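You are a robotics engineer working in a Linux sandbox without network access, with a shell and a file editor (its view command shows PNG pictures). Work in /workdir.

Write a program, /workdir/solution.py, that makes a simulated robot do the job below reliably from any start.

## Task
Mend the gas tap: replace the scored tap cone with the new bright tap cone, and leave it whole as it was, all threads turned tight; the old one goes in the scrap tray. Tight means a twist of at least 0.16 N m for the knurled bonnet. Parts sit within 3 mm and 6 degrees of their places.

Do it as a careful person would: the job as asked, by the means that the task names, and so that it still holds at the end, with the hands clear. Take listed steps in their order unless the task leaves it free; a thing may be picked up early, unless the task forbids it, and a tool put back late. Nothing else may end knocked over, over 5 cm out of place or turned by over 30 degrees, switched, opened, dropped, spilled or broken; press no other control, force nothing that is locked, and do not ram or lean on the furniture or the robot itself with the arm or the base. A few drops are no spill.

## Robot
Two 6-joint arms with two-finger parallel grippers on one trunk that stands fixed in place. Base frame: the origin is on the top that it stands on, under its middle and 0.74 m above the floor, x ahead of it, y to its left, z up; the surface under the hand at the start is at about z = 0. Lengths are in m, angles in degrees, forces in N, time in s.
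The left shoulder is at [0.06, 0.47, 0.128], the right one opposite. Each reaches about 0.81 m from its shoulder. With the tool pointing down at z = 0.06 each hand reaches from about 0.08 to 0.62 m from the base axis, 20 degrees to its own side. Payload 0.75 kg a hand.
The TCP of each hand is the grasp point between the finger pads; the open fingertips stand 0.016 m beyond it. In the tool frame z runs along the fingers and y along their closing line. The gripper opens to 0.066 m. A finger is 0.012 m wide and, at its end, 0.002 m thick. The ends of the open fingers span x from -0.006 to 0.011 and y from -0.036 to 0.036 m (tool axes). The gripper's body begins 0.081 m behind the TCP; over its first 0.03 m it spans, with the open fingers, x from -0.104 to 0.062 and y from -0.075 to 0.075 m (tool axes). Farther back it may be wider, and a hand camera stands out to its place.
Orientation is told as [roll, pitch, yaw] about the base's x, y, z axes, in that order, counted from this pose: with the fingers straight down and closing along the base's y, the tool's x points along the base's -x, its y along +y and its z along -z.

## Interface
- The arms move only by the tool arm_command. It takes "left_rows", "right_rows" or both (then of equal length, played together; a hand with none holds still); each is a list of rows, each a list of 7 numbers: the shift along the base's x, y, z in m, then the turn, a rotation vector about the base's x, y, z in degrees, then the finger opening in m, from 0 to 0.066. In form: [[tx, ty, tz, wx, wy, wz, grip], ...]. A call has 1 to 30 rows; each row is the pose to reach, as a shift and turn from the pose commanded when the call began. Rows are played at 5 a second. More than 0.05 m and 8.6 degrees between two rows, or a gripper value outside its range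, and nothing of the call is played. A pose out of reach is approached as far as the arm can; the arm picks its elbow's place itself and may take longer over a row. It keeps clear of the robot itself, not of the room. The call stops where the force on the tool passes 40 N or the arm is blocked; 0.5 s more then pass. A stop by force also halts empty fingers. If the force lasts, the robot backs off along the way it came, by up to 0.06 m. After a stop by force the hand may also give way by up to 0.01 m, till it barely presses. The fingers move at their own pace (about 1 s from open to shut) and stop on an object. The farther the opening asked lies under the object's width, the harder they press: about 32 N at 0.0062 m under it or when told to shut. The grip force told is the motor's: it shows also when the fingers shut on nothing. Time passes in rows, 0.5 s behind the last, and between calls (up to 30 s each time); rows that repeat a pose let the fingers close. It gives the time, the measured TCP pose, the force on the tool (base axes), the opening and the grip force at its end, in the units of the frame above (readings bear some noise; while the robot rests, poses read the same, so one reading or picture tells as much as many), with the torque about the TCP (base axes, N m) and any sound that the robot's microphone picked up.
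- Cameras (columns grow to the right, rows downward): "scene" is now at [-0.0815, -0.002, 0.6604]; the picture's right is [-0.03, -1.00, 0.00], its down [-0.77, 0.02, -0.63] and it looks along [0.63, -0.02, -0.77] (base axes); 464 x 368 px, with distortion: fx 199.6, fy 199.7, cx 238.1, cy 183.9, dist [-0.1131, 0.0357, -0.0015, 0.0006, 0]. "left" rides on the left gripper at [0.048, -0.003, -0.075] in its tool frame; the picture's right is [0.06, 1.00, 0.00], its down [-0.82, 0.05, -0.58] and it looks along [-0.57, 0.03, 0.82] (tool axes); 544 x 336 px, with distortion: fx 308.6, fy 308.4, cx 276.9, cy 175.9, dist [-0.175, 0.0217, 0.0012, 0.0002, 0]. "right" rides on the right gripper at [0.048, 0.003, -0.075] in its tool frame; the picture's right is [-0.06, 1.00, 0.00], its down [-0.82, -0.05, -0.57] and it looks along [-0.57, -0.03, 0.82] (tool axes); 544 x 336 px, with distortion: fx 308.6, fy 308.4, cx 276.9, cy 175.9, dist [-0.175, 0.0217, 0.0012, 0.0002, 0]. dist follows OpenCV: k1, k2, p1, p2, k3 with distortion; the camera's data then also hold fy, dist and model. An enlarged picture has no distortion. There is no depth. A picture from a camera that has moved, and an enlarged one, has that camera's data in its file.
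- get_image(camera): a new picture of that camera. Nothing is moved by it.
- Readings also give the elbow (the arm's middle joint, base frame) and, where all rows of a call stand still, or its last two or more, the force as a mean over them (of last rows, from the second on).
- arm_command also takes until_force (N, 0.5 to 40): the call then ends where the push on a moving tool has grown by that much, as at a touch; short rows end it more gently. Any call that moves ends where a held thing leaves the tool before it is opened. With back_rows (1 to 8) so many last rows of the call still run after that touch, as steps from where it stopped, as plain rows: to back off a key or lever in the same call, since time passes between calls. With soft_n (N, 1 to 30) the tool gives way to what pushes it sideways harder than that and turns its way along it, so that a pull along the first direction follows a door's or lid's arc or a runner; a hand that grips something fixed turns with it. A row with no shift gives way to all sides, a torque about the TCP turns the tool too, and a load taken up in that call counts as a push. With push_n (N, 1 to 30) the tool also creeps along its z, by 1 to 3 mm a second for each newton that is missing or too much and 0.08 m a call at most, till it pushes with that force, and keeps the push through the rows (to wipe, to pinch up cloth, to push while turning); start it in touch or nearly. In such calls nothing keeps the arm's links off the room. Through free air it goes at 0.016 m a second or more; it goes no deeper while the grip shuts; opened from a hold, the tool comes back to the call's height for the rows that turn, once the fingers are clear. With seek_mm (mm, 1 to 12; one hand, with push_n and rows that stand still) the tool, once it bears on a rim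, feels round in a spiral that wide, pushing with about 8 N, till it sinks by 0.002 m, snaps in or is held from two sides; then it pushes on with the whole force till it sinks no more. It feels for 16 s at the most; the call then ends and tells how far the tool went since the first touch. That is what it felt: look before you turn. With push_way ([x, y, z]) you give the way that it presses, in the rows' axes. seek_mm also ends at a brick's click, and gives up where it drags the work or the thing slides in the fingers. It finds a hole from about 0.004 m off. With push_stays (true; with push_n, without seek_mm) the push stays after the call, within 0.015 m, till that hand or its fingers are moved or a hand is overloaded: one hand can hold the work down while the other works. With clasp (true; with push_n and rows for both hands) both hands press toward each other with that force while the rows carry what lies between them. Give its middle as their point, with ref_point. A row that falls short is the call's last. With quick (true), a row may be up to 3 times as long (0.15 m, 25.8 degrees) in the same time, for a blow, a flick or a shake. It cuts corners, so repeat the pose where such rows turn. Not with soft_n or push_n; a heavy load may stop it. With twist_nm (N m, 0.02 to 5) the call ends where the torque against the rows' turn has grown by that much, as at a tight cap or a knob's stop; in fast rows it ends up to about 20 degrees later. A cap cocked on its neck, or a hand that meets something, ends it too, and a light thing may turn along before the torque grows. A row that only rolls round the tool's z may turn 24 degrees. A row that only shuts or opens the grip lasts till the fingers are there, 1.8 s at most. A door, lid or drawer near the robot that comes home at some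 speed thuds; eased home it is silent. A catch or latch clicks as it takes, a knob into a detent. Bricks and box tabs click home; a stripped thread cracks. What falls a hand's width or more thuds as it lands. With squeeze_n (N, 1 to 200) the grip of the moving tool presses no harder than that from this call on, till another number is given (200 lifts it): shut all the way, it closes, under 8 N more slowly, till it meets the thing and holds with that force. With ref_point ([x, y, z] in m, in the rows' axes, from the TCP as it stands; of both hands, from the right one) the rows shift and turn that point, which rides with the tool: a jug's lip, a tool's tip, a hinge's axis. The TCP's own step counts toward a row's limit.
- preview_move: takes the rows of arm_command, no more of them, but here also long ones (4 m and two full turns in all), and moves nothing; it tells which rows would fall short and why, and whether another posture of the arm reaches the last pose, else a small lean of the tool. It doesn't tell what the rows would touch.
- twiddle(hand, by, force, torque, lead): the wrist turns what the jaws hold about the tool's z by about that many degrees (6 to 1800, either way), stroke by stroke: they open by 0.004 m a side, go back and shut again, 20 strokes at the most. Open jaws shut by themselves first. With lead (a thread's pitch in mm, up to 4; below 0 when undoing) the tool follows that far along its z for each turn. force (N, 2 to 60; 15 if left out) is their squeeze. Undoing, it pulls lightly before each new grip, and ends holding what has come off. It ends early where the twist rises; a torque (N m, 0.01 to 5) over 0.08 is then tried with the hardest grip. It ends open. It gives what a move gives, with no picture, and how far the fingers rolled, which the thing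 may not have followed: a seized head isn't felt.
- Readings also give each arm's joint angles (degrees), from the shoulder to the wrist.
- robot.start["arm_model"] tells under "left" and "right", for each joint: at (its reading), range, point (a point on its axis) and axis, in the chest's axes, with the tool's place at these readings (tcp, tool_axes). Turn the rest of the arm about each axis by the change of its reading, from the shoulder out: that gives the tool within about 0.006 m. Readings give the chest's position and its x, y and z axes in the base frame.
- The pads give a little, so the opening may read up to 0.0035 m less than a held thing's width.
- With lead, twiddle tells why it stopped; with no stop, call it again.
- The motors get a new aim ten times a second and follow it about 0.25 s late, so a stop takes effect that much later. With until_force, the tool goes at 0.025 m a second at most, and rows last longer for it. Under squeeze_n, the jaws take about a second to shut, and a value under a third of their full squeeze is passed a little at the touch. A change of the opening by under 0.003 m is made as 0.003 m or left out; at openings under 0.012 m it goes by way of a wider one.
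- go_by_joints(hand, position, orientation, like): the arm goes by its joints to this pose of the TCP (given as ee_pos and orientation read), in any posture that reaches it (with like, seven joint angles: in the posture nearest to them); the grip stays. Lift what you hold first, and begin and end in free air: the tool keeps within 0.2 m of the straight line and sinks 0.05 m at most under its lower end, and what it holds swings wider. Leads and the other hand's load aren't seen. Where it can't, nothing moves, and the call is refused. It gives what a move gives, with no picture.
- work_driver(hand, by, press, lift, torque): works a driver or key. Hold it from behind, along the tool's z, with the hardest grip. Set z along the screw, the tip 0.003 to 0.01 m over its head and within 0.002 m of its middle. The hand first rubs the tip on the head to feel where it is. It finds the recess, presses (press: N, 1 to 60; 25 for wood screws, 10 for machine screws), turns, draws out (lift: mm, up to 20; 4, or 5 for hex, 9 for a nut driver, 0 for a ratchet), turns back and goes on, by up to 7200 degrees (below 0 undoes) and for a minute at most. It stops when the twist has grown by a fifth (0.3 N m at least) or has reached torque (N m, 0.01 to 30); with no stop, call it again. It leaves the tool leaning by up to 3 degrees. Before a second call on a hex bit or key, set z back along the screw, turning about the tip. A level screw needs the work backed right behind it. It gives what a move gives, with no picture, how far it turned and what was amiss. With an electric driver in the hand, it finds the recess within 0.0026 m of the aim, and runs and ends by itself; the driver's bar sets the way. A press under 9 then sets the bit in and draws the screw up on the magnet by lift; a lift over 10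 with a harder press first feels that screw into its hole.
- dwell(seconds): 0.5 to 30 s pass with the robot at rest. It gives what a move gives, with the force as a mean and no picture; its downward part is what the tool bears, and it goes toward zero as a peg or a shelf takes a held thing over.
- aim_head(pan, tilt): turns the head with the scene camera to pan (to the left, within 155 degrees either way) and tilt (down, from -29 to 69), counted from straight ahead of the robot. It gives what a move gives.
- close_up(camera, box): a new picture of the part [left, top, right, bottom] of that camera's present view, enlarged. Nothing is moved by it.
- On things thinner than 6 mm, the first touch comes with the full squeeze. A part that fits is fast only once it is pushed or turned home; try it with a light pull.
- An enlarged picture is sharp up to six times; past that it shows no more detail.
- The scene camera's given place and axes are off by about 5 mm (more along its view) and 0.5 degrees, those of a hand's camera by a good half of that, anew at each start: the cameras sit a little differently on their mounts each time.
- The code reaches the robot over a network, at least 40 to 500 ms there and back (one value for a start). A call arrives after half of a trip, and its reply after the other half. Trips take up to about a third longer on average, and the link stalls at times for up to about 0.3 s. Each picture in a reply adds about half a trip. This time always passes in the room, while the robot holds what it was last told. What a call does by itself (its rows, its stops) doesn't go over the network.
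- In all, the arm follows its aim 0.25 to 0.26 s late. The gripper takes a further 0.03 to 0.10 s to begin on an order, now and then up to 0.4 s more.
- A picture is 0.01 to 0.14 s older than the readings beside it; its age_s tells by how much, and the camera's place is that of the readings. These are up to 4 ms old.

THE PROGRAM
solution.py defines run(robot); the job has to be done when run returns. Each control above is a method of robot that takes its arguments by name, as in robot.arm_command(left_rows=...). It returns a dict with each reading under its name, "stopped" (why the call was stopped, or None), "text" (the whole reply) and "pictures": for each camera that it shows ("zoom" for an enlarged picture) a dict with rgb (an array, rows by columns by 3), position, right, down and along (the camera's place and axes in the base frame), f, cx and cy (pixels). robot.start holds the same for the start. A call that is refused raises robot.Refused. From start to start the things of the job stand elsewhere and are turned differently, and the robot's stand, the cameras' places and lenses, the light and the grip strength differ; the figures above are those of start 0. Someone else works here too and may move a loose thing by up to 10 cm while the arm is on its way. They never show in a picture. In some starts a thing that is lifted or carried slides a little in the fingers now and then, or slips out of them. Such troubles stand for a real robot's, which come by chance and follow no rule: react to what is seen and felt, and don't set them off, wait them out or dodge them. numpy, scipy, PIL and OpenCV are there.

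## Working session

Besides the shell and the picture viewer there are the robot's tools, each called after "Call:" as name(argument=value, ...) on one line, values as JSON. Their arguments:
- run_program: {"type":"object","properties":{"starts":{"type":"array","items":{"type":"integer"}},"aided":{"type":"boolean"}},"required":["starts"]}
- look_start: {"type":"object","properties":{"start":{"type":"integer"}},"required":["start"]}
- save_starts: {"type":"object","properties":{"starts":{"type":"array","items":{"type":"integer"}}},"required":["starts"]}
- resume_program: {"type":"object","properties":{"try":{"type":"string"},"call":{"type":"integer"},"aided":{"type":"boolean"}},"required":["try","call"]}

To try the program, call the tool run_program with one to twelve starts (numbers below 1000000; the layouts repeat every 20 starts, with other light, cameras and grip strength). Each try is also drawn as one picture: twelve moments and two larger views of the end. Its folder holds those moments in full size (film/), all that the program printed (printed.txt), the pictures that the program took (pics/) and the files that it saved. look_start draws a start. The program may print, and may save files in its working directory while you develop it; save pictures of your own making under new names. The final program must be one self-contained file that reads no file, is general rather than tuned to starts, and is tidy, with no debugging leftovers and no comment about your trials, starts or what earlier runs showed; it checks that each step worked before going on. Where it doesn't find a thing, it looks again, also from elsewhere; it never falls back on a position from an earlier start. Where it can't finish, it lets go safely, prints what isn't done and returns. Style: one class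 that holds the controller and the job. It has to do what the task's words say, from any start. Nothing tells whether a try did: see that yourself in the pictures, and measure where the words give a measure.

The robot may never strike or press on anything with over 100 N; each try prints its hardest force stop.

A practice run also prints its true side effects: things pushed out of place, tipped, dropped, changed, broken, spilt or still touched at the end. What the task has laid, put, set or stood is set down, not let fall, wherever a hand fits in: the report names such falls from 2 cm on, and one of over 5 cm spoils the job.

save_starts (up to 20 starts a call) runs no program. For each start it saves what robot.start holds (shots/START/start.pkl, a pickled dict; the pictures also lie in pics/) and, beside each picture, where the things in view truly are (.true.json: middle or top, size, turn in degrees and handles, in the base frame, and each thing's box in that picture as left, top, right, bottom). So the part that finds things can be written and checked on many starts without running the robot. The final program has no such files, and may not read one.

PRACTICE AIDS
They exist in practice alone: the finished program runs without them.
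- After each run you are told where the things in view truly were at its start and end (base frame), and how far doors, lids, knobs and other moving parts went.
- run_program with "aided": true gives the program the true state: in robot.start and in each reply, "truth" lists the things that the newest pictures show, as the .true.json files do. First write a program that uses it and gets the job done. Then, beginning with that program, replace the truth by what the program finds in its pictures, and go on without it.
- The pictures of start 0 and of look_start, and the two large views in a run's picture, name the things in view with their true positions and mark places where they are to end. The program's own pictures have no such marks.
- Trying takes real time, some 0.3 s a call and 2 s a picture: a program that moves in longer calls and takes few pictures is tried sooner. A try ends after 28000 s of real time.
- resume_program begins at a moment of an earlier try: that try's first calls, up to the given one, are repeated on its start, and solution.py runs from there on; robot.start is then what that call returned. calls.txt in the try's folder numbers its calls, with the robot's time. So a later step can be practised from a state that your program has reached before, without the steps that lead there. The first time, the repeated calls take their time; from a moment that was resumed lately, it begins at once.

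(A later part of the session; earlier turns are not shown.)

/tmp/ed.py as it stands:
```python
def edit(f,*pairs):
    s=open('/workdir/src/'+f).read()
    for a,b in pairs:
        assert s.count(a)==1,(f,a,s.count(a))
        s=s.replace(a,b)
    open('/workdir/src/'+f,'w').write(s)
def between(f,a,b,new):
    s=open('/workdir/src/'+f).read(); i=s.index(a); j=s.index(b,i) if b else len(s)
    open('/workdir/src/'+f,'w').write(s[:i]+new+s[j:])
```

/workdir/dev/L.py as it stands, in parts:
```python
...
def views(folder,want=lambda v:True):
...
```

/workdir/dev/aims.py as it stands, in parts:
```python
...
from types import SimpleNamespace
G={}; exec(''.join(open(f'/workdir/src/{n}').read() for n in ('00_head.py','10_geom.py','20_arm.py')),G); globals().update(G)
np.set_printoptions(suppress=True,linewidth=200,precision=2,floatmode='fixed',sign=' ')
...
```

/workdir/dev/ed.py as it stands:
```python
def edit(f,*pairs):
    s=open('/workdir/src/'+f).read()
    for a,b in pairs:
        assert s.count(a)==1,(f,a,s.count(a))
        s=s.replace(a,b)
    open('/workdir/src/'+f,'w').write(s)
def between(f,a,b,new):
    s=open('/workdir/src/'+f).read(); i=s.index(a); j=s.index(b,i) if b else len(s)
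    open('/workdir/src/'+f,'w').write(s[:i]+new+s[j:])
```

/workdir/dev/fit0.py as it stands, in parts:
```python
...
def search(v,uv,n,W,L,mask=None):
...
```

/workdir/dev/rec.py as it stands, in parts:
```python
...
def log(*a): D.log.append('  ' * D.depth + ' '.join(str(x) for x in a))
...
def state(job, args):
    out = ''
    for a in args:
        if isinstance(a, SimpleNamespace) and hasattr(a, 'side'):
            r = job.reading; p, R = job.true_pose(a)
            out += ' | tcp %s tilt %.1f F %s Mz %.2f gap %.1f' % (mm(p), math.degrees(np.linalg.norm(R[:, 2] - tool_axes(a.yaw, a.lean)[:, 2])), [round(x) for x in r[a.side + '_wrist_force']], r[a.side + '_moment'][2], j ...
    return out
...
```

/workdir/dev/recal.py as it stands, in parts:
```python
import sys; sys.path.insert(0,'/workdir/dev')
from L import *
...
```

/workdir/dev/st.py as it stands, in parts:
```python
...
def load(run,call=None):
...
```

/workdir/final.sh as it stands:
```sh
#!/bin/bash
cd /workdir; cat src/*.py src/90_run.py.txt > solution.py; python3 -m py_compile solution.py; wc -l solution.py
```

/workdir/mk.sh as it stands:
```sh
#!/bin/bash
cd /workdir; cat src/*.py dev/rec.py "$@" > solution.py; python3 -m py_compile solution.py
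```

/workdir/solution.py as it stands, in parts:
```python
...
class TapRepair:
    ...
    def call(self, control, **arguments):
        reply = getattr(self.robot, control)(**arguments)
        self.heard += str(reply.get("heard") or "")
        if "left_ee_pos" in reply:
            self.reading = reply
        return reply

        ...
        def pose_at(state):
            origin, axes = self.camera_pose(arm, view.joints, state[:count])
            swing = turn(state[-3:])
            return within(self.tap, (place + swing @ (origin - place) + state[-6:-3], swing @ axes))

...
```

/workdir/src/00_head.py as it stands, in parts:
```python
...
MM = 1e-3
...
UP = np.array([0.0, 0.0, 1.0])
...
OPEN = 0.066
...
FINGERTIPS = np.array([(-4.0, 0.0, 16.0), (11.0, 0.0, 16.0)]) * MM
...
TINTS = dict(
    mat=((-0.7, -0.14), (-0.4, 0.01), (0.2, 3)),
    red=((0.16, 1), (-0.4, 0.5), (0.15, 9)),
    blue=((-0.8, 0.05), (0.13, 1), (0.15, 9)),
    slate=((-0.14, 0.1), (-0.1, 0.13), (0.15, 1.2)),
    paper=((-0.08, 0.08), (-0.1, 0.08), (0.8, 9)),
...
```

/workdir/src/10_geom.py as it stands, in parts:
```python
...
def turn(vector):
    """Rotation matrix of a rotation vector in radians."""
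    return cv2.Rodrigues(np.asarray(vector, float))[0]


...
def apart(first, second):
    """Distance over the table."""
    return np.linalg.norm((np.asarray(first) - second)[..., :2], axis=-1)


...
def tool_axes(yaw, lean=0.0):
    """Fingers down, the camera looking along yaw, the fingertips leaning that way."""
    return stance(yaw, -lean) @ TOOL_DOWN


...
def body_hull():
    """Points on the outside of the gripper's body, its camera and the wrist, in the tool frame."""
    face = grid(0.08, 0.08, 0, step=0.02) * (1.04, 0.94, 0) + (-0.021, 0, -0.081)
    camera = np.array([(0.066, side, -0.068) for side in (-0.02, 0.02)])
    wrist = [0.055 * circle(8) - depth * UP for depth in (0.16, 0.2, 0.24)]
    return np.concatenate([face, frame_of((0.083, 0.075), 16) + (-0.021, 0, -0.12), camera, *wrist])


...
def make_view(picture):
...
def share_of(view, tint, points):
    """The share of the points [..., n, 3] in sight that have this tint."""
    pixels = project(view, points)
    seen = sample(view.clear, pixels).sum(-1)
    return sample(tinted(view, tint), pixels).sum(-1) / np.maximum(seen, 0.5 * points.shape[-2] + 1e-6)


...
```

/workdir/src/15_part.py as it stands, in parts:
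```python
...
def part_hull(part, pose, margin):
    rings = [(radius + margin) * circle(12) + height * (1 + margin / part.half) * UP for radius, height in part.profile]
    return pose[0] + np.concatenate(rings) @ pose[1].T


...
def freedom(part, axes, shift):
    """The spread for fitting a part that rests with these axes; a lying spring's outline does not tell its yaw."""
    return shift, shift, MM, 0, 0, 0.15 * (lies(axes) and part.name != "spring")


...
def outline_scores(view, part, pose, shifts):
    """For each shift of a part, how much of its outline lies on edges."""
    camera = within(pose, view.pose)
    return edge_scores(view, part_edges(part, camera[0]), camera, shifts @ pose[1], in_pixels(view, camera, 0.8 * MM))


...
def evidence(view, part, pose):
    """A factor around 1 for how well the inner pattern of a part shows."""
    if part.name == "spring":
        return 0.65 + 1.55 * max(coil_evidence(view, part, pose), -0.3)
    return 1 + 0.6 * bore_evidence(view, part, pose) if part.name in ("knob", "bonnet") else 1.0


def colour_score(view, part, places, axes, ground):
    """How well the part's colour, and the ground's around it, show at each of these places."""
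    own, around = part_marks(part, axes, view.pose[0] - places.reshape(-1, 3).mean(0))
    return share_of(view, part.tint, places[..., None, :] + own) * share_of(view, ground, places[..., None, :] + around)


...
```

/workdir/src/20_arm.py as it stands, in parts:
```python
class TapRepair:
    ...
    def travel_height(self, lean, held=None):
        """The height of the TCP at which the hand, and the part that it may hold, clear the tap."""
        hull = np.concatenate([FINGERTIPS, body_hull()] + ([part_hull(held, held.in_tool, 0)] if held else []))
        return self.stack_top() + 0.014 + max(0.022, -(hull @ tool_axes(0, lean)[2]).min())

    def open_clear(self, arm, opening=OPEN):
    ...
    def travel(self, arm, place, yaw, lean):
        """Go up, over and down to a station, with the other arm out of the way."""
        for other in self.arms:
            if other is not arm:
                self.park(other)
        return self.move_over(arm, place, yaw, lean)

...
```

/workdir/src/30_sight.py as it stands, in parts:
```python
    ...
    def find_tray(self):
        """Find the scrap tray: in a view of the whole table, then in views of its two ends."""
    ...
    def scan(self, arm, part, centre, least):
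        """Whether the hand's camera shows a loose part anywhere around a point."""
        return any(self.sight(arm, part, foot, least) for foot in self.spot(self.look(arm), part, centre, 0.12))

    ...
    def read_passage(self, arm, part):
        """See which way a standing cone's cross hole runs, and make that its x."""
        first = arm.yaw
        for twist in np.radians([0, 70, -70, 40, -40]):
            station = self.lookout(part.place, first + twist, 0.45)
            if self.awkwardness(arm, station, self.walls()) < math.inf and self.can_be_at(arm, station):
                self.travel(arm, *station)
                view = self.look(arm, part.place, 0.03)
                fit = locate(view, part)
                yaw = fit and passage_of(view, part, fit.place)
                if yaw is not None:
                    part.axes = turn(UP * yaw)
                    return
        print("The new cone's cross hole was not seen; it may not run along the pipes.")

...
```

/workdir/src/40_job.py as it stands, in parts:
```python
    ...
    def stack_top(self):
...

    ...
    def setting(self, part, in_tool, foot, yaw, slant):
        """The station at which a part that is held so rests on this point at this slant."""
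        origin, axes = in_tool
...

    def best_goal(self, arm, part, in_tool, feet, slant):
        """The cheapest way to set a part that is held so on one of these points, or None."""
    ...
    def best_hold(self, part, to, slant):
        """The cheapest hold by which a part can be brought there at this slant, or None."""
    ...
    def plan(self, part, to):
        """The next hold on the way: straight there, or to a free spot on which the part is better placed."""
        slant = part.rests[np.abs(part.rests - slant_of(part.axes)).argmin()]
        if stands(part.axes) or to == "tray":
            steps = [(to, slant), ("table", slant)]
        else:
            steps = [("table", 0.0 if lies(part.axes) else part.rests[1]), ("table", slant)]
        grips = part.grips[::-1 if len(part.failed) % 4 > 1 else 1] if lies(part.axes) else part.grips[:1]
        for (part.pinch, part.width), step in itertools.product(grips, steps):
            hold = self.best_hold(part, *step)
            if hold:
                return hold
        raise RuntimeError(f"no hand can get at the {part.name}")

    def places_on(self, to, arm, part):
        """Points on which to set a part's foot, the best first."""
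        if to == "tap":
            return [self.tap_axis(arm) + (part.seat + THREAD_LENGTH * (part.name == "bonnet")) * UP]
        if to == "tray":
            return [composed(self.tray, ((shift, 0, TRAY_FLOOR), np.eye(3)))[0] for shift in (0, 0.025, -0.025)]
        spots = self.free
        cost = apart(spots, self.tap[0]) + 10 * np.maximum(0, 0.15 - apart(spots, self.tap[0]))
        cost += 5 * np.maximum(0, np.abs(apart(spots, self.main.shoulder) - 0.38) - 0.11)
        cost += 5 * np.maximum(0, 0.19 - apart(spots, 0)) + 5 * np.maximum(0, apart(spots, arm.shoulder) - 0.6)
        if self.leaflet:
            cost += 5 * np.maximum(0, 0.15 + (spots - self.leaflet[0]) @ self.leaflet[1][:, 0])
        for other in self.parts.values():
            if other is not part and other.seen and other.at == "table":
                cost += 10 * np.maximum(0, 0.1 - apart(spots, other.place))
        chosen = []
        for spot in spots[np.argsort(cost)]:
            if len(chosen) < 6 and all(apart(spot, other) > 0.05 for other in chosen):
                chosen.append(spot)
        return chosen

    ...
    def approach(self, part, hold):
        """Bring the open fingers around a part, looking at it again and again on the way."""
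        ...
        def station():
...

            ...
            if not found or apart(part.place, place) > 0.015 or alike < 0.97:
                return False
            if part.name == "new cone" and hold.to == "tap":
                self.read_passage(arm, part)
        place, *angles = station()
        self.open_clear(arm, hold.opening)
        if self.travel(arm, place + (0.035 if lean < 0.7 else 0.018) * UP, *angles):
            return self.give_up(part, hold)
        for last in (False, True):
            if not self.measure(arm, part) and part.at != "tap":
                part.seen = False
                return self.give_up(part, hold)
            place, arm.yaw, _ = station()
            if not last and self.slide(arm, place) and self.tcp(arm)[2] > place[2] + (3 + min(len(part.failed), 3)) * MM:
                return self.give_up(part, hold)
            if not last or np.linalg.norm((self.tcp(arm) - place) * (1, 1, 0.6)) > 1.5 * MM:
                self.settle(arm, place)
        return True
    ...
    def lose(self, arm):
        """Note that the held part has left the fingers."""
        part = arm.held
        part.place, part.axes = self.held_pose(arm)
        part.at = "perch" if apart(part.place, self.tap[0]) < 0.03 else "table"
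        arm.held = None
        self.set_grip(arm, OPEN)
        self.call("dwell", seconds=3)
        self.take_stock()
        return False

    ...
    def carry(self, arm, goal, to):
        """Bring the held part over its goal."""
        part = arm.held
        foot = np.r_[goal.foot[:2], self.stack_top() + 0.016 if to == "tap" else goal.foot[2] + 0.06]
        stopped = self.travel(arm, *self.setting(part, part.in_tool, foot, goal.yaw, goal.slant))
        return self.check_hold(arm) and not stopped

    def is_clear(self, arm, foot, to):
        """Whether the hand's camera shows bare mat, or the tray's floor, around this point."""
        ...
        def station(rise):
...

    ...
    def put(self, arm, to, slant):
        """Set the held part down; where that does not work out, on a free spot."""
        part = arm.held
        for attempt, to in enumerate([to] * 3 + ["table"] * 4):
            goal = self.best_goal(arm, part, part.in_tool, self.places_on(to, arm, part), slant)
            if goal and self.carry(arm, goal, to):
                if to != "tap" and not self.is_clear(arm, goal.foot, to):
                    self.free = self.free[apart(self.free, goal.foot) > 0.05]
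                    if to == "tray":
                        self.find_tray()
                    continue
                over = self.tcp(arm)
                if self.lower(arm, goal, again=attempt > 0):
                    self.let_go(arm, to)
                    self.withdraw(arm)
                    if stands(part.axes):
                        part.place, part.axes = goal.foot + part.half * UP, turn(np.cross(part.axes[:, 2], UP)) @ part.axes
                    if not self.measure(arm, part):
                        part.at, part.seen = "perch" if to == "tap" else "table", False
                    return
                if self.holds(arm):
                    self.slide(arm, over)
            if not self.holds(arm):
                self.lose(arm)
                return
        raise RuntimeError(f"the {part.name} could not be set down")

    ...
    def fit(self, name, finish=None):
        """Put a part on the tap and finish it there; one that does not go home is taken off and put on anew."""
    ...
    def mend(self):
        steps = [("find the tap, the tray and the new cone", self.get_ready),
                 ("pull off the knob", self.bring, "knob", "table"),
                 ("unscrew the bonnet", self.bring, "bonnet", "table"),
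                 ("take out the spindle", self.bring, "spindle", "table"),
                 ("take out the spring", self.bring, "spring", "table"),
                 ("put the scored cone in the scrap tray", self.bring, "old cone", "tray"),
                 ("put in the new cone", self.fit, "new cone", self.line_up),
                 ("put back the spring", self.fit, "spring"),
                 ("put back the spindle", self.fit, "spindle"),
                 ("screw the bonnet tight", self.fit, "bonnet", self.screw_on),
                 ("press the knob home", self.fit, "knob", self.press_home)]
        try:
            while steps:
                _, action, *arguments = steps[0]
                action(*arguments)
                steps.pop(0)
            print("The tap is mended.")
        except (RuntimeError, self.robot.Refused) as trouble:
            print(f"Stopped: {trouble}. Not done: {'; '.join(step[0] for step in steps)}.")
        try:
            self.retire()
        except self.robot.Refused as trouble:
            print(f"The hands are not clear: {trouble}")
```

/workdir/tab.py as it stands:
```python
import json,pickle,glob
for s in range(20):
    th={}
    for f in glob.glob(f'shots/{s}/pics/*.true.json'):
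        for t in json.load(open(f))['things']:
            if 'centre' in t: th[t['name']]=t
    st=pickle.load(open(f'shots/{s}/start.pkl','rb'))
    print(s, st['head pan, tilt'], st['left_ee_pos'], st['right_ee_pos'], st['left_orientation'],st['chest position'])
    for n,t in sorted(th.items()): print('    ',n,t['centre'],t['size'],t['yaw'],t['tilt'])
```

```bash
cd /workdir; cat dev/rec.py | sed -n 1,200p | grep -n "calls\|truth" | head -20; python3 - <<'E'
import pickle
C=pickle.load(open('/workdir/runs/037_start67/calls.pkl','rb'))
print(type(C),len(C)); c=C[5]; print(type(c), c if not isinstance(c,(dict,tuple,list)) else (list(c.keys()) if isinstance(c,dict) else [type(x) for x in c]))
E
```

```text
7:D = SimpleNamespace(log=[], views=[], depth=0, truth={}, stack=[], job=None, last=None, tap=None, seen={}, states={}, base=0)
16:        if r['pictures'] and 'truth' in r:
17:            D.truth = {t['name']: t for t in r['truth'] if 'centre' in t}; D.seen.update(D.truth)
18:            if D.tap is None and 'tap knob' in D.truth: D.tap = np.array(D.truth['tap knob']['centre']) * FLAT
44:    t = D.truth.get(NAMES[part.name])
48:    return ' | truth-est %s tilt %s/%.0f yaw %s/%.0f' % (mm(np.array(t['centre']) - D.tap - (p - job.tap[0])), t['tilt'], slant_of(R) / DEGREE, t['yaw'], yaw_of(R[:, 0]) / DEGREE)
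71:        d.update(call=len(job.robot.log) - 1, cam=list(D.last['pictures'])[0], truth=D.truth, tap=job.tap, true_tap=D.tap, stack=[n for n, _ in D.stack], top=job.stack_top())
103:            pickle.dump(rec.log, open('calls.pkl', 'wb')); pickle.dump(D.states, open('states.pkl', 'wb')); pickle.dump(D.views, open('views.pkl', 'wb')); open('log.txt', 'w').write('\n'.join(D.log) + '\n')
<class 'list'> 762
<class 'tuple'> [<class 'str'>, <class 'dict'>, <class 'dict'>]
```

```bash
cd /workdir; python3 - <<'E'
import pickle,numpy as np
for r in ('67','75'):
    V=pickle.load(open('/workdir/runs/037_start%s/views.pkl'%r,'rb')); last=None
    for v in V:
        t=v['truth'].get('scrap tray')
        if t:
            c=tuple(t['centre'])+(t['yaw'],)
            if c!=last: print(r,v['call'],c,v['stack'])
            last=c
E
```

```text
67 7 (0.2, -0.01, 0.018, -74.0) ['survey']
67 699 (0.191, -0.017, 0.018, -69.0) ['bring', 'take', 'approach', 'measure']
75 7 (0.203, -0.16, 0.018, -73.0) ['survey']
75 70 (0.206, -0.166, 0.018, -76.0) ['bring', 'put', 'lose', 'take_stock', 'sight']
```

```bash
cd /workdir; awk '/DROP knob/{f=1} f' runs/037_start67/log.txt | grep -vE "^\s+\.(locate|identify|spot)" | sed -n '1,28p' | cut -c1-190
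```

```text
    DROP knob from (256.9,116.0,163.0)
    !! call 659 t 716.4  thud
    carry[661] l goal c0.1 (331.2,105.5,116.0) yaw-53 lean1 tap -> False | tcp (333.7,103.8,165.3) tilt 0.2 F [-6, 8, -3] Mz -0.01 gap 0.0
      check_hold[662] l -> False | truth-est (-152.6,26.0,-133.0) tilt 1/0 yaw -108.0/17
    lose[662] l -> False
      take_stock[664]  -> None
  find[664] knob -> None | truth-est (-1.3,-0.0,-0.1) tilt 0/0 yaw -108.0/-0
    go_and_look[671] (256.4,119.2,11.2) -> l
    sight[672] l knob (256.4,119.2,11.2) 0.3 -> True | truth-est (-1.3,-0.0,-0.1) tilt 0/0 yaw -108.0/-0
  plan[673] knob tap -> hold left c7.1 yaw-1 lean24>24 open46 tap s0
  take[673] knob hold left c7.1 yaw-1 lean24>24 open46 tap s0 -> True
    approach[673] knob hold left c7.1 yaw-1 lean24>24 open46 tap s0 -> True
      sight[674] l knob (257.4,119.7,11.1) 0.3 -> True | truth-est (-0.5,0.2,-0.7) tilt 0/0 yaw -108.0/-0
      measure[676] l knob -> True | truth-est (-0.9,0.1,-0.5) tilt 0/0 yaw -108.0/-0
      slide[677] l (255.6,119.6,21.6) -> None | tcp (253.8,119.7,19.4) tilt 0.3 F [3, -1, 8] Mz 0.09 gap 46.0
      settle[692] l (255.6,119.6,21.6) -> None | tcp (256.5,119.7,20.7) tilt 0.2 F [0, 0, -1] Mz -0.04 gap 46.0
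      measure[699] l knob -> True | truth-est (-1.2,-0.1,-0.0) tilt 0/0 yaw -108.0/-0
    shut_on[700] l knob -> True | tcp (256.6,119.8,20.9) tilt 0.2 F [1, -3, 1] Mz 0.04 gap 34.2
    slide[701] l (256.6,119.8,32.9) -> None | tcp (257.3,119.5,32.8) tilt 0.3 F [0, 0, -5] Mz -0.09 gap 34.2
    check_hold[705] l -> True | truth-est (-0.8,0.2,0.1) tilt 0/1 yaw -107.0/1
      .fit_held fit 0.98/42 (3.4,0.0,9.4) s157 y-180
  put[706] l tap 0 -> None
    carry[706] l goal c1.0 (331.2,105.5,116.0) yaw-53 lean23 tap -> True | tcp (329.8,108.1,162.5) tilt 0.7 F [-1, 0, 1] Mz 0.03 gap 34.2
      check_hold[707] l -> True | truth-est (-0.2,0.9,0.6) tilt 1/1 yaw -160.0/-53
        .fit_held fit 0.98/44 (3.3,0.1,9.5) s156 y-180
    lower[708] l goal c1.0 (331.2,105.5,116.0) yaw-53 lean23 -> True | tcp (331.2,105.0,138.1) tilt 0.5 F [-1, 2, 5] Mz -0.03 gap 34.2
      settle[708] l (330.6,106.1,162.5) -> None | tcp (330.8,106.5,162.9) tilt 0.3 F [2, -4, 2] Mz -0.03 gap 34.2
      slide[712] l (330.6,106.1,140.1) -> None | tcp (330.1,105.8,140.0) tilt 0.0 F [0, -2, 4] Mz 0.05 gap 34.2
```

```bash
cd /workdir; python3 - <<'E'
import sys; sys.path.insert(0,'/workdir/dev')
from ed import edit, between
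edit('20_arm.py',
 ('''        """The height of the TCP at which the hand, and the part that it may hold, clear the tap."""
        hull = np.concatenate([FINGERTIPS, body_hull()] + ([part_hull(held, held.in_tool, 0)] if held else []))
        return self.stack_top() + 0.014 + max(0.022, -(hull @ tool_axes(0, lean)[2]).min())
''','''        """The height of the TCP at which the hand clears the tap, as does a held part even if it slides down."""
        hull = np.concatenate([FINGERTIPS, body_hull()] + ([part_hull(held, held.in_tool, 0)] if held else []))
        slack = max(0, held.half - held.grips[0][0] - 4 * MM) if held else 0
        return self.stack_top() + 0.014 + slack + max(0.022, -(hull @ tool_axes(0, lean)[2]).min())
'''))
edit('40_job.py',
 ('''        foot = np.r_[goal.foot[:2], self.stack_top() + 0.016 if to == "tap" else goal.foot[2] + 0.06]
        stopped = self.travel(arm, *self.setting(part, part.in_tool, foot, goal.yaw, goal.slant))
''','''        place, yaw, lean = self.setting(part, part.in_tool, goal.foot + 0.06 * UP, goal.yaw, goal.slant)
        stopped = self.travel(arm, np.r_[place[:2], self.travel_height(lean, part)] if to == "tap" else place, yaw, lean)
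'''),
 ('''        for (part.pinch, part.width), step in itertools.product(grips, steps):
            hold = self.best_hold(part, *step)
            if hold:
                return hold
''','''        for (part.pinch, part.width), step in itertools.product(grips, steps):
            hold = self.best_hold(part, *step)
            if hold:
                return hold
            self.free = self.free[apart(self.free, part.place) > 0.04]  # this is no good place to come back to
'''),
 ('''            goal = self.best_goal(arm, part, part.in_tool, self.places_on(to, arm, part), slant)
            if goal and self.carry(arm, goal, to):
                if to != "tap" and not self.is_clear(arm, goal.foot, to):
                    self.free = self.free[apart(self.free, goal.foot) > 0.05]
                    if to == "tray":
                        self.find_tray()
                    continue
''','''            if attempt and to == "tray":
                self.find_tray()
            goal = self.best_goal(arm, part, part.in_tool, self.places_on(to, arm, part), slant)
            if goal and self.carry(arm, goal, to):
                if to != "tap" and not self.is_clear(arm, goal.foot, to):
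                    self.free = self.free[apart(self.free, goal.foot) > 0.05]
                    continue
'''),
 ('''        except (RuntimeError, self.robot.Refused) as trouble:
''','''        except Exception as trouble:  # whatever went wrong, the hands still have to let go
'''))
E
cat > dev/x6.py <<'E'
def experiment(job):
    for name in ('screw_on', 'press_home', 'line_up'):
        def wrap(name=name, plain=getattr(TapRepair, name), state=[]):
            def once(self, part):
                ok = plain(self, part)
                if name not in state:
                    state.append(name); log('FORCED FAIL', name, ok); return False
                return ok
            setattr(TapRepair, name, once)
        wrap()
    job.mend()
E
./mk.sh dev/x6.py; grep -n "Refused" dev/rec.py
```

```text
11:        s.r = robot; s.start = robot.start; s.Refused = robot.Refused; s.log = [('start', {}, s.strip(robot.start))]; s.take(robot.start)
```

Call:
run_program(starts=[76,78], aided=true)

```text
start 76: the program ran to its end; ended at 1273 s after 1153 calls; force stops 0; side effects: none; picture: runs/038_start76/film.png
truly, at the start (base frame, m): bright tap cone middle [0.285, 0.074, 0.024], turned -163.0 degrees; knurled bonnet middle [0.33, -0.05, 0.079], turned -90.0 degrees; tap knob middle [0.33, -0.05, 0.127], turned -90.0 degrees; scrap tray top [0.302, -0.336, 0.006], turned -103.0 degrees; scrap tray middle [0.302, -0.336, 0.018], turned -103.0 degrees; leaflet middle [0.552, -0.076, 0.133], turned -90.0 degrees
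truly, at the end (base frame, m): bright tap cone middle [0.33, -0.05, 0.068], turned -90.0 degrees; knurled bonnet middle [0.33, -0.05, 0.079], turned -153.0 degrees; tap knob middle [0.33, -0.05, 0.127], turned -98.0 degrees; scored tap cone middle [0.303, -0.337, 0.03], turned -120.0 degrees; scrap tray top [0.302, -0.336, 0.006], turned -103.0 degrees; scrap tray middle [0.302, -0.336, 0.018], turned -103.0 degrees
The tap is mended.
done 1272.9

start 78: the program ran to its end; ended at 1374 s after 1358 calls; force stops 0; side effects: none; picture: runs/038_start78/film.png
truly, at the start (base frame, m): bright tap cone middle [0.445, 0.34, 0.024], turned -137.0 degrees; knurled bonnet middle [0.38, 0.05, 0.079], turned -90.0 degrees; tap knob middle [0.38, 0.05, 0.127], turned -90.0 degrees; scrap tray top [0.434, -0.228, 0.006], turned -88.0 degrees; scrap tray middle [0.434, -0.228, 0.018], turned -88.0 degrees; leaflet middle [0.636, 0.05, 0.133], turned -84.0 degrees
truly, at the end (base frame, m): knurled bonnet middle [0.38, 0.05, 0.079], turned -145.0 degrees; tap knob middle [0.38, 0.05, 0.127], turned -87.0 degrees; scored tap cone middle [0.438, -0.229, 0.03], turned -116.0 degrees; scrap tray top [0.434, -0.228, 0.006], turned -88.0 degrees; scrap tray middle [0.434, -0.228, 0.018], turned -88.0 degrees
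The tap is mended.
done 1374.3
```

```bash
cd /workdir; python3 dev/tab.py runs/038_start* | grep -E '^==|[A-Z]{4}|:|line_up' | grep -v "^ CALIB" | cut -c1-500; grep -h "FORCED\|tighten\[" runs/038_start*/log.txt | cut -c1-160
```

```text
== runs/038_start76
366 line_up True     -91.0/-90 m m m
491 line_up True     -90.0/-90 m m m
== runs/038_start78
281 old cone tray    |r58 L12>12 CALIBRATE283 m m c c m
350 new cone tap     |l-19 L0>-0 s m m c CARRY375! move_over375:stopped <375 the held thing left the tool> c!(2,0,-69 t0/1) LOSE377 s s s s FIND387 s |l-99 L-36>48 s m m c c m |l-75 L0>-0 s m m c c m
496 line_up True     -88.0/90 m m m
525 new cone table   |l-53 L0>-0 m m slide543:stopped <547 the held thing left the tool> LOSE549 s s s s FIND561 f |l-53 L0>1 m m c c m
656 line_up True     -87.0/90 m m m
FORCED FAIL line_up True
  tighten[711] r bonnet -> True | tcp (335.5,-52.0,91.6) tilt 0.4 F [3, 5, 1] Mz 0.34 gap 39.3
FORCED FAIL screw_on True
  tighten[928] r bonnet -> True | tcp (334.6,-53.9,90.2) tilt 0.5 F [1, 2, 0] Mz 0.41 gap 39.1
FORCED FAIL press_home True
FORCED FAIL line_up True
  tighten[887] l bonnet -> True | tcp (376.1,43.9,88.3) tilt 0.5 F [0, -2, 0] Mz 0.35 gap 39.2
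FORCED FAIL screw_on True
  tighten[1121] l bonnet -> True | tcp (376.2,44.1,89.0) tilt 0.3 F [-4, 5, -3] Mz 0.40 gap 38.4
FORCED FAIL press_home True
```

```bash
cd /workdir; cat src/10_geom.py
```

```text
# -------------------------------------------------------------------- geometry

def turn(vector):
    """Rotation matrix of a rotation vector in radians."""
    return cv2.Rodrigues(np.asarray(vector, float))[0]


def turn_vector(matrix):
    return Rotation.from_matrix(matrix).as_rotvec()


def unit(vector):
    vector = np.asarray(vector, float)
    return vector / np.maximum(np.linalg.norm(vector, axis=-1, keepdims=True), 1e-12)


def apart(first, second):
    """Distance over the table."""
    return np.linalg.norm((np.asarray(first) - second)[..., :2], axis=-1)


def grid(*spans, step):
    axes = [np.arange(-round(span / step), round(span / step) + 1) * step for span in spans]
    return np.stack(np.meshgrid(*axes, indexing="ij"), -1).reshape(-1, len(spans))


def circle(count):
    angles = np.arange(count) * 2 * math.pi / count
    return np.c_[np.cos(angles), np.sin(angles), np.zeros(count)]


def frame_of(half, count):
    """Points along the outline of a level rectangle with these half sides."""
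    outward = circle(count)
    return outward / np.abs(outward).max(1, keepdims=True) * np.r_[half[:2], 0]


def within(frame, pose):
    """A pose (origin, axes) as it is seen from another."""
    return frame[1].T @ (pose[0] - frame[0]), frame[1].T @ pose[1]


def composed(frame, pose):
    return frame[0] + frame[1] @ pose[0], frame[1] @ pose[1]


def stance(yaw, slant):
    """Axes whose z is slanted from upright toward this yaw."""
    return turn(UP * yaw) @ turn([0.0, slant, 0.0])


def slant_of(axes):
    return math.acos(np.clip(axes[2, 2], -1, 1))


def yaw_of(vector):
    return math.atan2(vector[1], vector[0])


def wrapped(angle, period=2 * math.pi):
    return (angle + period / 2) % period - period / 2


def tool_axes(yaw, lean=0.0):
    """Fingers down, the camera looking along yaw, the fingertips leaning that way."""
    return stance(yaw, -lean) @ TOOL_DOWN


def signed_slant(axes, yaw):
    """The slant of these axes toward this yaw."""
    return math.atan2(axes[:2, 2] @ (math.cos(yaw), math.sin(yaw)), axes[2, 2])


@functools.cache
def finger_hull(gap):
    """Points on the outside of the fingers, in the tool frame."""
    tips = FINGERTIPS + (0, 2 * MM, 0)
    roots = MM * np.array([(-19, 0, -32), (22, 0, -32), (0, 30, -25), (0, 46, -45)])
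    finger = np.concatenate([tips + share * (root - tips) for root in roots for share in (0, 0.2, 0.5, 1)]) + (0, gap / 2, 0)
    return np.concatenate([finger, finger * (1, -1, 1)])


@functools.cache
def body_hull():
    """Points on the outside of the gripper's body, its camera and the wrist, in the tool frame."""
    face = grid(0.08, 0.08, 0, step=0.02) * (1.04, 0.94, 0) + (-0.021, 0, -0.081)
    camera = np.array([(0.066, side, -0.068) for side in (-0.02, 0.02)])
    wrist = [0.055 * circle(8) - depth * UP for depth in (0.16, 0.2, 0.24)]
    return np.concatenate([face, frame_of((0.083, 0.075), 16) + (-0.021, 0, -0.12), camera, *wrist])


def box_distance(points, centre, axes, half):
    beyond = np.abs((points - centre) @ axes) - half
    return np.linalg.norm(np.maximum(beyond, 0), axis=-1) + np.minimum(beyond.max(-1), 0)


def behind_box(eye, points, low, high):
    way = points - eye
    way = np.where(np.abs(way) < 1e-9, 1e-9, way)
    a, b = (np.asarray(low) - eye) / way, (np.asarray(high) - eye) / way
    enter, leave = np.minimum(a, b).max(1), np.maximum(a, b).min(1)
    return (enter < leave) & (enter < 0.995) & (leave > 0)


# -------------------------------------------------------------------- pictures

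def make_view(picture):
    left, _, right = np.linalg.svd(np.column_stack([picture[k] for k in ("right", "down", "along")]))
    image = cv2.GaussianBlur(np.asarray(picture["rgb"], np.float32), (0, 0), 0.8)
    return SimpleNamespace(
        pose=(np.array(picture["position"], float), left @ right),
        focal=np.array([picture["f"], picture.get("fy", picture["f"])], float),
        centre=np.array([picture["cx"], picture["cy"]], float),
        dist=np.array(picture.get("dist", np.zeros(5)), float),
        image=image, size=np.array(image.shape[1::-1]), clear=np.ones(image.shape[:2], np.float32), tints={})


def project(view, points, pose=None):
    origin, axes = pose or view.pose
    local = (np.asarray(points) - origin) @ axes
    depth = np.maximum(local[..., 2], 1e-3)
    x, y = local[..., 0] / depth, local[..., 1] / depth
    k1, k2, p1, p2, k3 = view.dist
    r2 = np.minimum(x * x + y * y, 2.5)
    gain = 1 + r2 * (k1 + r2 * (k2 + r2 * k3))
    bent = np.stack([x * gain + 2 * p1 * x * y + p2 * (r2 + 2 * x * x),
                     y * gain + p1 * (r2 + 2 * y * y) + 2 * p2 * x * y], -1)
    return view.centre + view.focal * bent


def box_around(view, points, pose):
    """The part of the picture that holds these points, for an enlargement."""
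    pixels = project(view, points, pose)
    low = np.clip(pixels.min(0), 0, view.size - 60)
    high = np.clip(pixels.max(0), low + 60, view.size)
    return [int(value) for value in (*low, *high)]


def sample(image, pixels):
    flat = np.float32(pixels).reshape(-1, 2).clip(-9, 9999)
    rows = np.resize(flat, (len(flat) // 1000 + 1, 1000, 2))
    values = cv2.remap(image, rows, None, cv2.INTER_LINEAR, borderMode=cv2.BORDER_CONSTANT)
    return values.reshape((-1,) + image.shape[2:])[:len(flat)].reshape(pixels.shape[:-1] + image.shape[2:])


def shows(view, pixels):
    """Whether these pixels lie in the picture and are not covered by the fingers."""
    return (sample(view.clear, pixels) > 0.5) & ((pixels >= 3) & (pixels <= view.size - 4)).all(-1)


def cover(view, points, pose=None):
    """Rule out the part of a picture that lies within the hull of these points."""
    origin, axes = pose or view.pose
    if ((points - origin) @ axes[:, 2]).min() > 0.01:
        cv2.fillConvexPoly(view.clear, cv2.convexHull(np.int32(project(view, points, pose))), 0)


def cover_fingers(view, gap):
    corners = MM * np.array([(10, -1.5, 17), (-3, -1.5, 17), (10, 3.5, 17), (-19, 2, -32), (24, 2, -40),
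                             (22, 20, -30), (-19, 30, -32), (22, 45, -45)]) + (0, gap / 2, 0)
    for side in (-1, 1):
        cover(view, corners * (1, side, 1), view.in_tool)


def tinted(view, tint):
    """The mask of the uncovered pixels that have this tint."""
    if tint not in view.tints:
        red, green, blue = np.moveaxis(view.image, 2, 0) + 3
        light = (red + green + blue) / 3
        mat = green > 1.35 * red
        light /= np.median(light[mat]) if mat.mean() > 0.02 else 115
        mask = view.clear.copy()
        for value, (low, high) in zip(((red - green) / (red + green), (blue - green) / (blue + green), light), TINTS[tint]):
            mask *= (value >= low) & (value <= high)
        view.tints[tint] = np.maximum(mask, tinted(view, "glare")) if tint == "brass" else mask
    return view.tints[tint]


def changed(view, before):
    """The mask of the pixels that differ from an earlier picture of the same view."""
    return cv2.dilate(np.float32(np.abs(view.image - before.image).max(-1) > 16), np.ones((3, 3)))


def share_of(view, tint, points):
    """The share of the points [..., n, 3] in sight that have this tint."""
    pixels = project(view, points)
    seen = sample(view.clear, pixels).sum(-1)
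    return sample(tinted(view, tint), pixels).sum(-1) / np.maximum(seen, 0.5 * points.shape[-2] + 1e-6)


def match(view, marks, places, yaws=(0.0,)):
    """The best (score, place, yaw) for a pattern of (tint, points) marks."""
    best = 0.0, places[0], yaws[0]
    for yaw in yaws:
        scores = np.prod([share_of(view, tint, places[:, None] + points @ turn(UP * yaw).T) for tint, points in marks], 0)
        if scores.max() > best[0]:
            best = scores.max(), places[scores >= 0.995 * scores.max()].mean(0), yaw
    return best


# -------------------------------------------------------------------- edges
# An edge model is an array [n, 4, 3]: point, tangent, outward direction and colour mix.

def edge_points(points, tangents, outward, colour):
    return np.stack(np.broadcast_arrays(points, tangents, np.asarray(outward, float), np.asarray(colour, float)), 1)


def edge_line(start, end, outward, colour, count):
    start, end = np.asarray(start, float), np.asarray(end, float)
    share = (np.arange(count)[:, None] + 0.5) / count
    return edge_points(start + share * (end - start), unit(end - start), outward, colour)


def edge_circle(centre, radius, colour, count):
    outward = circle(count)
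    return edge_points(np.asarray(centre) + radius * outward, np.cross(UP, outward), outward, colour)


def edge_normals(view, edges, pose):
    pixels = project(view, edges[:, 0], pose)
    along = unit(project(view, edges[:, 0] + 1e-4 * edges[:, 1], pose) - pixels)
    normals = np.c_[-along[:, 1], along[:, 0]]
    outward = project(view, edges[:, 0] + 1e-4 * edges[:, 2], pose) - pixels
    return pixels, normals * np.where((outward * normals).sum(1) < 0, -1, 1)[:, None]


def edge_strength(step, colours):
    """How well colour steps [..., n, 3] agree with the colour mixes [n, 3] of their edges."""
    return np.where(colours.any(-1), (step * colours).sum(-1), np.linalg.norm(step, axis=-1))


def find_edges(view, pixels, normals, colours, reach):
    """Offsets along the normals to the best edge within reach, and whether there is one."""
    offsets = np.arange(-reach - 1.5, reach + 1.6, 0.5)
    profile = sample(view.image, np.clip(pixels + offsets[:, None, None] * normals, 0, view.size - 1))
    strength = edge_strength(profile[2:] - profile[:-2], colours)
    offsets, middle = offsets[2:-2], strength[1:-1]
    peaks = np.where((middle >= strength[:-2]) & (middle >= strength[2:]), np.maximum(middle, 0), 0)
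    best = np.argmax(np.sqrt(peaks) * np.exp(-0.5 * (offsets / reach) ** 2)[:, None], 0)
    column = np.arange(len(pixels))
    before, peak, after = (strength[best + k, column] for k in range(3))
    fine = 0.25 * (before - after) / np.minimum(before - 2 * peak + after, -1e-6)
    return offsets[best] + np.clip(fine, -0.5, 0.5), peaks[best, column] > 2.5


def align(view, edges_at, pose_at, start, information, reaches):
    """Fit a model's edges to a picture.

    For a parameter vector, pose_at gives the camera's pose in the model's frame; edges_at gives
    the edges that show from an eye in that frame. start and information are the prior.
    """
    state = np.array(start, float)
    for reach in reaches:
        pose = pose_at(state)
        edges = edges_at(pose[0])
        edges = edges[shows(view, project(view, edges[:, 0], pose))]
        if len(edges) < 8:
            return SimpleNamespace(state=state, information=information, support=0.0, count=0)
        pixels, normals = edge_normals(view, edges, pose)
        offsets, found = find_edges(view, pixels, normals, edges[:, 3], reach)
        slopes = np.column_stack([((project(view, edges[:, 0], pose_at(state + step)) - pixels) * normals).sum(1)
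                                  for step in 1e-5 * np.eye(len(state))]) / 1e-5
        change = np.zeros(len(state))
        for width in (reach, reach / 2, reach / 3, reach / 4, reach / 4):
            misses = offsets - slopes @ change
            weights = found / (1 + (misses / width) ** 2) ** 2 / max(1.0, reach / 2) ** 2
            total = information + slopes.T @ (weights[:, None] * slopes)
            change = np.linalg.solve(total, slopes.T @ (weights * offsets) + information @ (start - state))
        state = state + change
    good = found & (np.abs(offsets - slopes @ change) < 1.0)
    return SimpleNamespace(state=state, information=total, support=good.mean(), count=int(good.sum()),
                           pose=pose_at(state), edges=edges, good=good)


def edge_scores(view, edges, pose, shifts, width):
    """For each shift of the model, how much of it lies on edges."""
    _, normals = edge_normals(view, edges, pose)
    pixels = project(view, edges[None, :, 0] + shifts[:, None], pose)
    step = sample(view.image, pixels + width * normals) - sample(view.image, pixels - width * normals)
    return (np.tanh(edge_strength(step, edges[:, 3]) / 40) * shows(view, pixels)).mean(1)


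# -------------------------------------------------------------------- models of the things

def finger_edges():
    """Outline of the open fingers in the tool frame."""
    edges = []
    for side in (-1, 1):
        mirror = MM * np.array([1, side, 1])
        edges += [edge_line(mirror * (7.0, 32.6, 16), mirror * (0.1, 32.6, 16), UP, BRIGHTER, 8),
                  edge_line(mirror * (-1.35, 32.6, 16), mirror * (-16.8, 36.5, -31.6), (-1, 0, 0), BRIGHTER, 14),
                  edge_line(mirror * (8.43, 34.6, 16), mirror * (14.76, 46.0, -13.4), (1, 0, 1), BRIGHTER, 14)]
    return np.concatenate(edges)


def plate_edges(eye, stack_top):
    """The edges of the tap's plate that show from this place, in the tap's frame."""
    edges = []
    for outward in circle(4):
        middle, side = outward * PLATE, np.cross(UP, outward) * PLATE
        middle[2] = 0.0 if (eye - middle) @ outward > 0 else PLATE[2]
        edges.append(edge_line(middle - side, middle + side, outward, GREENER, round(np.linalg.norm(side) / (2 * MM))))
    for x, y in ((1, 1), (1, -1), (-1, 1), (-1, -1)):
        edges.append(edge_circle((41 * MM * x, 66 * MM * y, PLATE[2] + 0.8 * MM), 4.5 * MM, BRIGHTER, 10))
    edges = np.concatenate(edges)
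    bodies = [((-0.022, -0.022, 0.03), (0.022, 0.022, stack_top + 0.003))]
    bodies += [(-half * FLAT + (PLATE[2] + MM) * UP, half) for half in FITTINGS]
    return edges[~np.any([behind_box(eye, edges[:, 0], *body) for body in bodies], 0)]


def plate_marks():
    """The tap's grey plate on the mat, with the blue jaws of its clamp."""
    jaws = np.concatenate([grid(0, 0.02, 0, step=0.005) + (0.03 * side, 0, 0.028) for side in (-1, 1)])
    return [("slate", frame_of(PLATE - 0.005, 40) + PLATE * UP), ("mat", frame_of(PLATE + 0.008, 40)), ("blue", jaws)]


def tray_marks():
    rim = frame_of(TRAY - 0.005, 32)
    return [("red", np.concatenate([rim, rim + TRAY * UP])), ("mat", frame_of(TRAY + 0.022, 32) + TRAY * UP / 2)]


def leaflet_marks():
    """The leaflet's foot, running along y."""
    line = grid(0, 0.2, 0, step=0.02)
    return [("paper", line + (0.015, 0, 0)), ("mat", line - (0.015, 0, 0))]
```

```bash
cd /workdir; python3 - <<'E'
import sys; sys.path.insert(0,'/workdir/dev')
from ed import edit
edit('10_geom.py',("""count=int(good.sum()),
                           pose=pose_at(state), edges=edges, good=good)""","count=int(good.sum()))"))
edit('40_job.py',("""self.call("dwell", seconds=3)\n""","""self.call("dwell", seconds=3)  # it may still be rolling\n"""))
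E
grep -n "\.good\|\.edges\|fit\.pose" src/*.py dev/rec.py | cut -c1-140; ./final.sh; python3 - <<'E'
import ast,collections,re
s=open('/workdir/solution.py').read(); t=ast.parse(s)
loads=collections.Counter(); 
for n in ast.walk(t):
    if isinstance(n,ast.Name) and isinstance(n.ctx,ast.Load): loads[n.id]+=1
    if isinstance(n,ast.Attribute) and isinstance(n.ctx,ast.Load): loads[n.attr]+=1
for n in ast.walk(t):
    if isinstance(n,ast.FunctionDef):
        if not loads[n.name] and n.name not in('run','__init__'): print('unused def',n.name)
        used={m.id for m in ast.walk(n) if isinstance(m,ast.Name) and isinstance(m.ctx,ast.Load)}
        for a in n.args.args:
            if a.arg not in used: print('unused arg',n.name,a.arg)
        for m in ast.walk(n):
            if isinstance(m,ast.Name) and isinstance(m.ctx,ast.Store) and m.id not in used and m.id!='_': print('unused local',n.name,m.id)
    if isinstance(n,ast.Attribute) and isinstance(n.ctx,ast.Store) and not loads[n.attr]: print('unused attr',n.attr)
    if isinstance(n,ast.Call) and getattr(n.func,'id','')=='SimpleNamespace':
        for k in n.keywords:
            if k.arg and not loads[k.arg]: print('unused field',k.arg)
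for n in t.body:
    if isinstance(n,ast.Assign) and not loads[n.targets[0].id]: print('unused const',n.targets[0].id)
    if isinstance(n,(ast.Import,ast.ImportFrom)):
        for a in n.names:
            if not loads[a.asname or a.name]: print('unused import',a.name)
print('classes',[n.name for n in t.body if isinstance(n,ast.ClassDef)],'longest line',max(map(len,s.split('\n'))),'over 120:',sum(len(l)>120 for l in s.split('\n')))
print([l for l in s.split('\n') if re.search(r'truth|open\(|pickle|debug|start \d|trial|TODO',l)])
E
grep -n "print(" solution.py | cut -c1-150; awk 'length>125{print FILENAME": "FNR": "length}' src/*.py | tr '\n' ' '
```

```text
1806 solution.py
unused arg forward self
unused arg elbow_bend self
unused arg bearing self
unused arg home self
unused arg wrist self
unused arg camera_in_tool self
unused arg room self
unused arg grip_on self
unused arg setting self
classes ['TapRepair'] longest line 139 over 120: 20
[]
1296:        print("The new cone's cross hole was not seen; it may not run along the pipes.")
1796:            print("The tap is mended.")
1798:            print(f"Stopped: {trouble}. Not done: {'; '.join(step[0] for step in steps)}.")
1802:            print(f"The hands are not clear: {trouble}")
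src/15_part.py: 150: 139 src/15_part.py: 193: 130 src/15_part.py: 236: 130 src/15_part.py: 241: 133 src/30_sight.py: 140: 130 src/30_sight.py: 215: 129 src/30_sight.py: 235: 128 src/40_job.py: 76: 129 src/40_job.py: 358: 132 
```

```bash
cd /workdir; awk 'length>120{print FILENAME":"FNR":"$0}' src/*.py
```

```text
src/00_head.py:92:    "spring": dict(profile=[(7.9, 0), (8.4, 1), (8.4, 11), (7.9, 12)], rims=[(8.4, 1), (8.4, 11), (-6.9, 0.5), (-6.9, 11)],
src/10_geom.py:81:    finger = np.concatenate([tips + share * (root - tips) for root in roots for share in (0, 0.2, 0.5, 1)]) + (0, gap / 2, 0)
src/10_geom.py:175:        for value, (low, high) in zip(((red - green) / (red + green), (blue - green) / (blue + green), light), TINTS[tint]):
src/10_geom.py:197:        scores = np.prod([share_of(view, tint, places[:, None] + points @ turn(UP * yaw).T) for tint, points in marks], 0)
src/15_part.py:150:    here, near = (fit_part(view, part, (place, part.axes), freedom(part, part.axes, 2 * MM)) for place in (part.place, part.place + shift))
src/15_part.py:185:    own, other = (edge_scores(view, rim_edge(bore, (2 * end - 1) * part.half), camera, shifts, width).max() if bore else 0.35
src/15_part.py:193:    coils = np.concatenate([edge_circle(height * UP, part.radius - 0.7 * MM, ANY, 36) for height in np.arange(-4.5, 5, 0.5) * MM])
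src/15_part.py:197:    across, along = (np.sum((sample(view.image, pixels + way) - sample(view.image, pixels - way)) ** 2) + 40 * len(pixels)
src/15_part.py:236:        scores = outline_scores(view, part, (middle, axes), shifts) ** 2 * colour_score(view, part, middle + shifts, axes, ground)
src/15_part.py:241:        fit.score = fit.support * colour_score(view, part, fit.place, fit.axes, ground) * evidence(view, part, (fit.place, fit.axes))
src/20_arm.py:33:            lens=make_view(self.robot.start["pictures"][side]), grip=OPEN, width=0.0, held=None, parked=False, axis_seen=[])
src/20_arm.py:140:                      orientation=self.reading[arm.side + "_orientation"], like=self.reading[arm.side + "_joint angles"])
src/30_sight.py:140:        score, place, yaw = match(view, marks, place + grid(0.016, 0.016, 0, step=0.002), yaw + np.radians(np.arange(-15, 16, 3)))
src/30_sight.py:215:                    if arm and (self.sight(arm, part, place, max(0.3, least - score / 3)) or self.scan(arm, part, place, least)):
src/30_sight.py:235:                    hidden = behind_box(eye, np.array([place - self.tap[0]]), (-0.05, -0.05, 0), (0.05, 0.05, self.stack_top()))
src/40_job.py:76:                cost += 2 * abs(math.sin(slant) * (tool_axes(twist, station[2]) @ in_tool[1])[0, 2])  # best lying across the arm
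src/40_job.py:202:            if not last and self.slide(arm, place) and self.tcp(arm)[2] > place[2] + (3 + min(len(part.failed), 3)) * MM:
src/40_job.py:272:        stopped = self.travel(arm, np.r_[place[:2], self.travel_height(lean, part)] if to == "tap" else place, yaw, lean)
src/40_job.py:321:                        part.place, part.axes = goal.foot + part.half * UP, turn(np.cross(part.axes[:, 2], UP)) @ part.axes
src/40_job.py:358:            if self.approach(part, SimpleNamespace(arm=arm, station=station, goal_lean=0.0, opening=min(part.width + 0.028, OPEN))):
```

```bash
cd /workdir; python3 - <<'E'
import sys; sys.path.insert(0,'/workdir/dev')
from ed import edit
edit('00_head.py',("""(7.9, 12)], rims=[(8.4, 1), (8.4, 11), (-6.9, 0.5), (-6.9, 11)],
""","""(7.9, 12)],
                   rims=[(8.4, 1), (8.4, 11), (-6.9, 0.5), (-6.9, 11)],
"""))
edit('10_geom.py',
("""    finger = np.concatenate([tips + share * (root - tips) for root in roots for share in (0, 0.2, 0.5, 1)]) + (0, gap / 2, 0)
""","""    finger = np.concatenate([tips + share * (root - tips) for root in roots for share in (0, 0.2, 0.5, 1)])
    finger += (0, gap / 2, 0)
"""),
("""        for value, (low, high) in zip(((red - green) / (red + green), (blue - green) / (blue + green), light), TINTS[tint]):
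""","""        values = (red - green) / (red + green), (blue - green) / (blue + green), light
        for value, (low, high) in zip(values, TINTS[tint]):
"""),
("""        scores = np.prod([share_of(view, tint, places[:, None] + points @ turn(UP * yaw).T) for tint, points in marks], 0)
""","""        axes = turn(UP * yaw)
        scores = np.prod([share_of(view, tint, places[:, None] + points @ axes.T) for tint, points in marks], 0)
"""))
edit('15_part.py',
("""freedom(part, part.axes, 2 * MM)) for place in (part.place, part.place + shift))
""","""freedom(part, part.axes, 2 * MM))
                  for place in (part.place, part.place + shift))
"""),
("""camera, shifts, width).max() if bore else 0.35
                  for bore in""","""camera, shifts, width).max()
                  if bore else 0.35 for bore in"""),
("""ANY, 36) for height in np.arange(-4.5, 5, 0.5) * MM])
""","""ANY, 36)
                            for height in np.arange(-4.5, 5, 0.5) * MM])
"""),
("""** 2) + 40 * len(pixels)
                     for way in""","""** 2)
                     + 40 * len(pixels) for way in"""),
("""        scores = outline_scores(view, part, (middle, axes), shifts) ** 2 * colour_score(view, part, middle + shifts, axes, ground)
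""","""        scores = outline_scores(view, part, (middle, axes), shifts) ** 2
        scores = scores * colour_score(view, part, middle + shifts, axes, ground)
"""),
("""        fit.score = fit.support * colour_score(view, part, fit.place, fit.axes, ground) * evidence(view, part, (fit.place, fit.axes))
""","""        pose = fit.place, fit.axes
        fit.score = fit.support * colour_score(view, part, *pose, ground) * evidence(view, part, pose)
"""))
edit('20_arm.py',
("""            lens=make_view(self.robot.start["pictures"][side]), grip=OPEN, width=0.0, held=None, parked=False, axis_seen=[])
""","""            lens=make_view(self.robot.start["pictures"][side]),
            grip=OPEN, width=0.0, held=None, parked=False, axis_seen=[])
"""),
("""orientation=self.reading[arm.side + "_orientation"], like=""","""orientation=self.reading[arm.side + "_orientation"],
                      like="""))
edit('30_sight.py',
("""step=0.002), yaw + np.radians(np.arange(-15, 16, 3)))
""","""step=0.002),
                                  yaw + np.radians(np.arange(-15, 16, 3)))
"""),
("""least - score / 3)) or self.scan(arm, part, place, least)):
""","""least - score / 3))
                                or self.scan(arm, part, place, least)):
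"""),
("""np.array([place - self.tap[0]]), (-0.05, -0.05, 0), (0.05, 0.05, self.stack_top()))
""","""np.array([place - self.tap[0]]),
                                        (-0.05, -0.05, 0), (0.05, 0.05, self.stack_top()))
"""))
edit('40_job.py',
("""                cost += 2 * abs(math.sin(slant) * (tool_axes(twist, station[2]) @ in_tool[1])[0, 2])  # best lying across the arm
""","""                along_arm = math.sin(slant) * (tool_axes(twist, station[2]) @ in_tool[1])[0, 2]
                cost += 2 * abs(along_arm)  # a part that lies across the arm is tipped up more easily
"""),
("""        for last in (False, True):
            if not self.measure""","""        leeway = (3 + min(len(part.failed), 3)) * MM
        for last in (False, True):
            if not self.measure"""),
("place[2] + (3 + min(len(part.failed), 3)) * MM:","place[2] + leeway:"),
("""        stopped = self.travel(arm, np.r_[place[:2], self.travel_height(lean, part)] if to == "tap" else place, yaw, lean)
""","""        if to == "tap":
            place[2] = self.travel_height(lean, part)
        stopped = self.travel(arm, place, yaw, lean)
"""),
("""                        part.place, part.axes = goal.foot + part.half * UP, turn(np.cross(part.axes[:, 2], UP)) @ part.axes
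""","""                        part.place = goal.foot + part.half * UP
                        part.axes = turn(np.cross(part.axes[:, 2], UP)) @ part.axes
"""),
("""            if self.approach(part, SimpleNamespace(arm=arm, station=station, goal_lean=0.0, opening=min(part.width + 0.028, OPEN))):
""","""            hold = SimpleNamespace(arm=arm, station=station, goal_lean=0.0, opening=min(part.width + 0.028, OPEN))
            if self.approach(part, hold):
"""))
E
./final.sh; awk 'length>120' solution.py | wc -l; cp solution.py old/final_a.py; md5sum solution.py
```

```text
1825 solution.py
0
f6a7b72ed1f3d0376b92b4b0080e0582  solution.py
```

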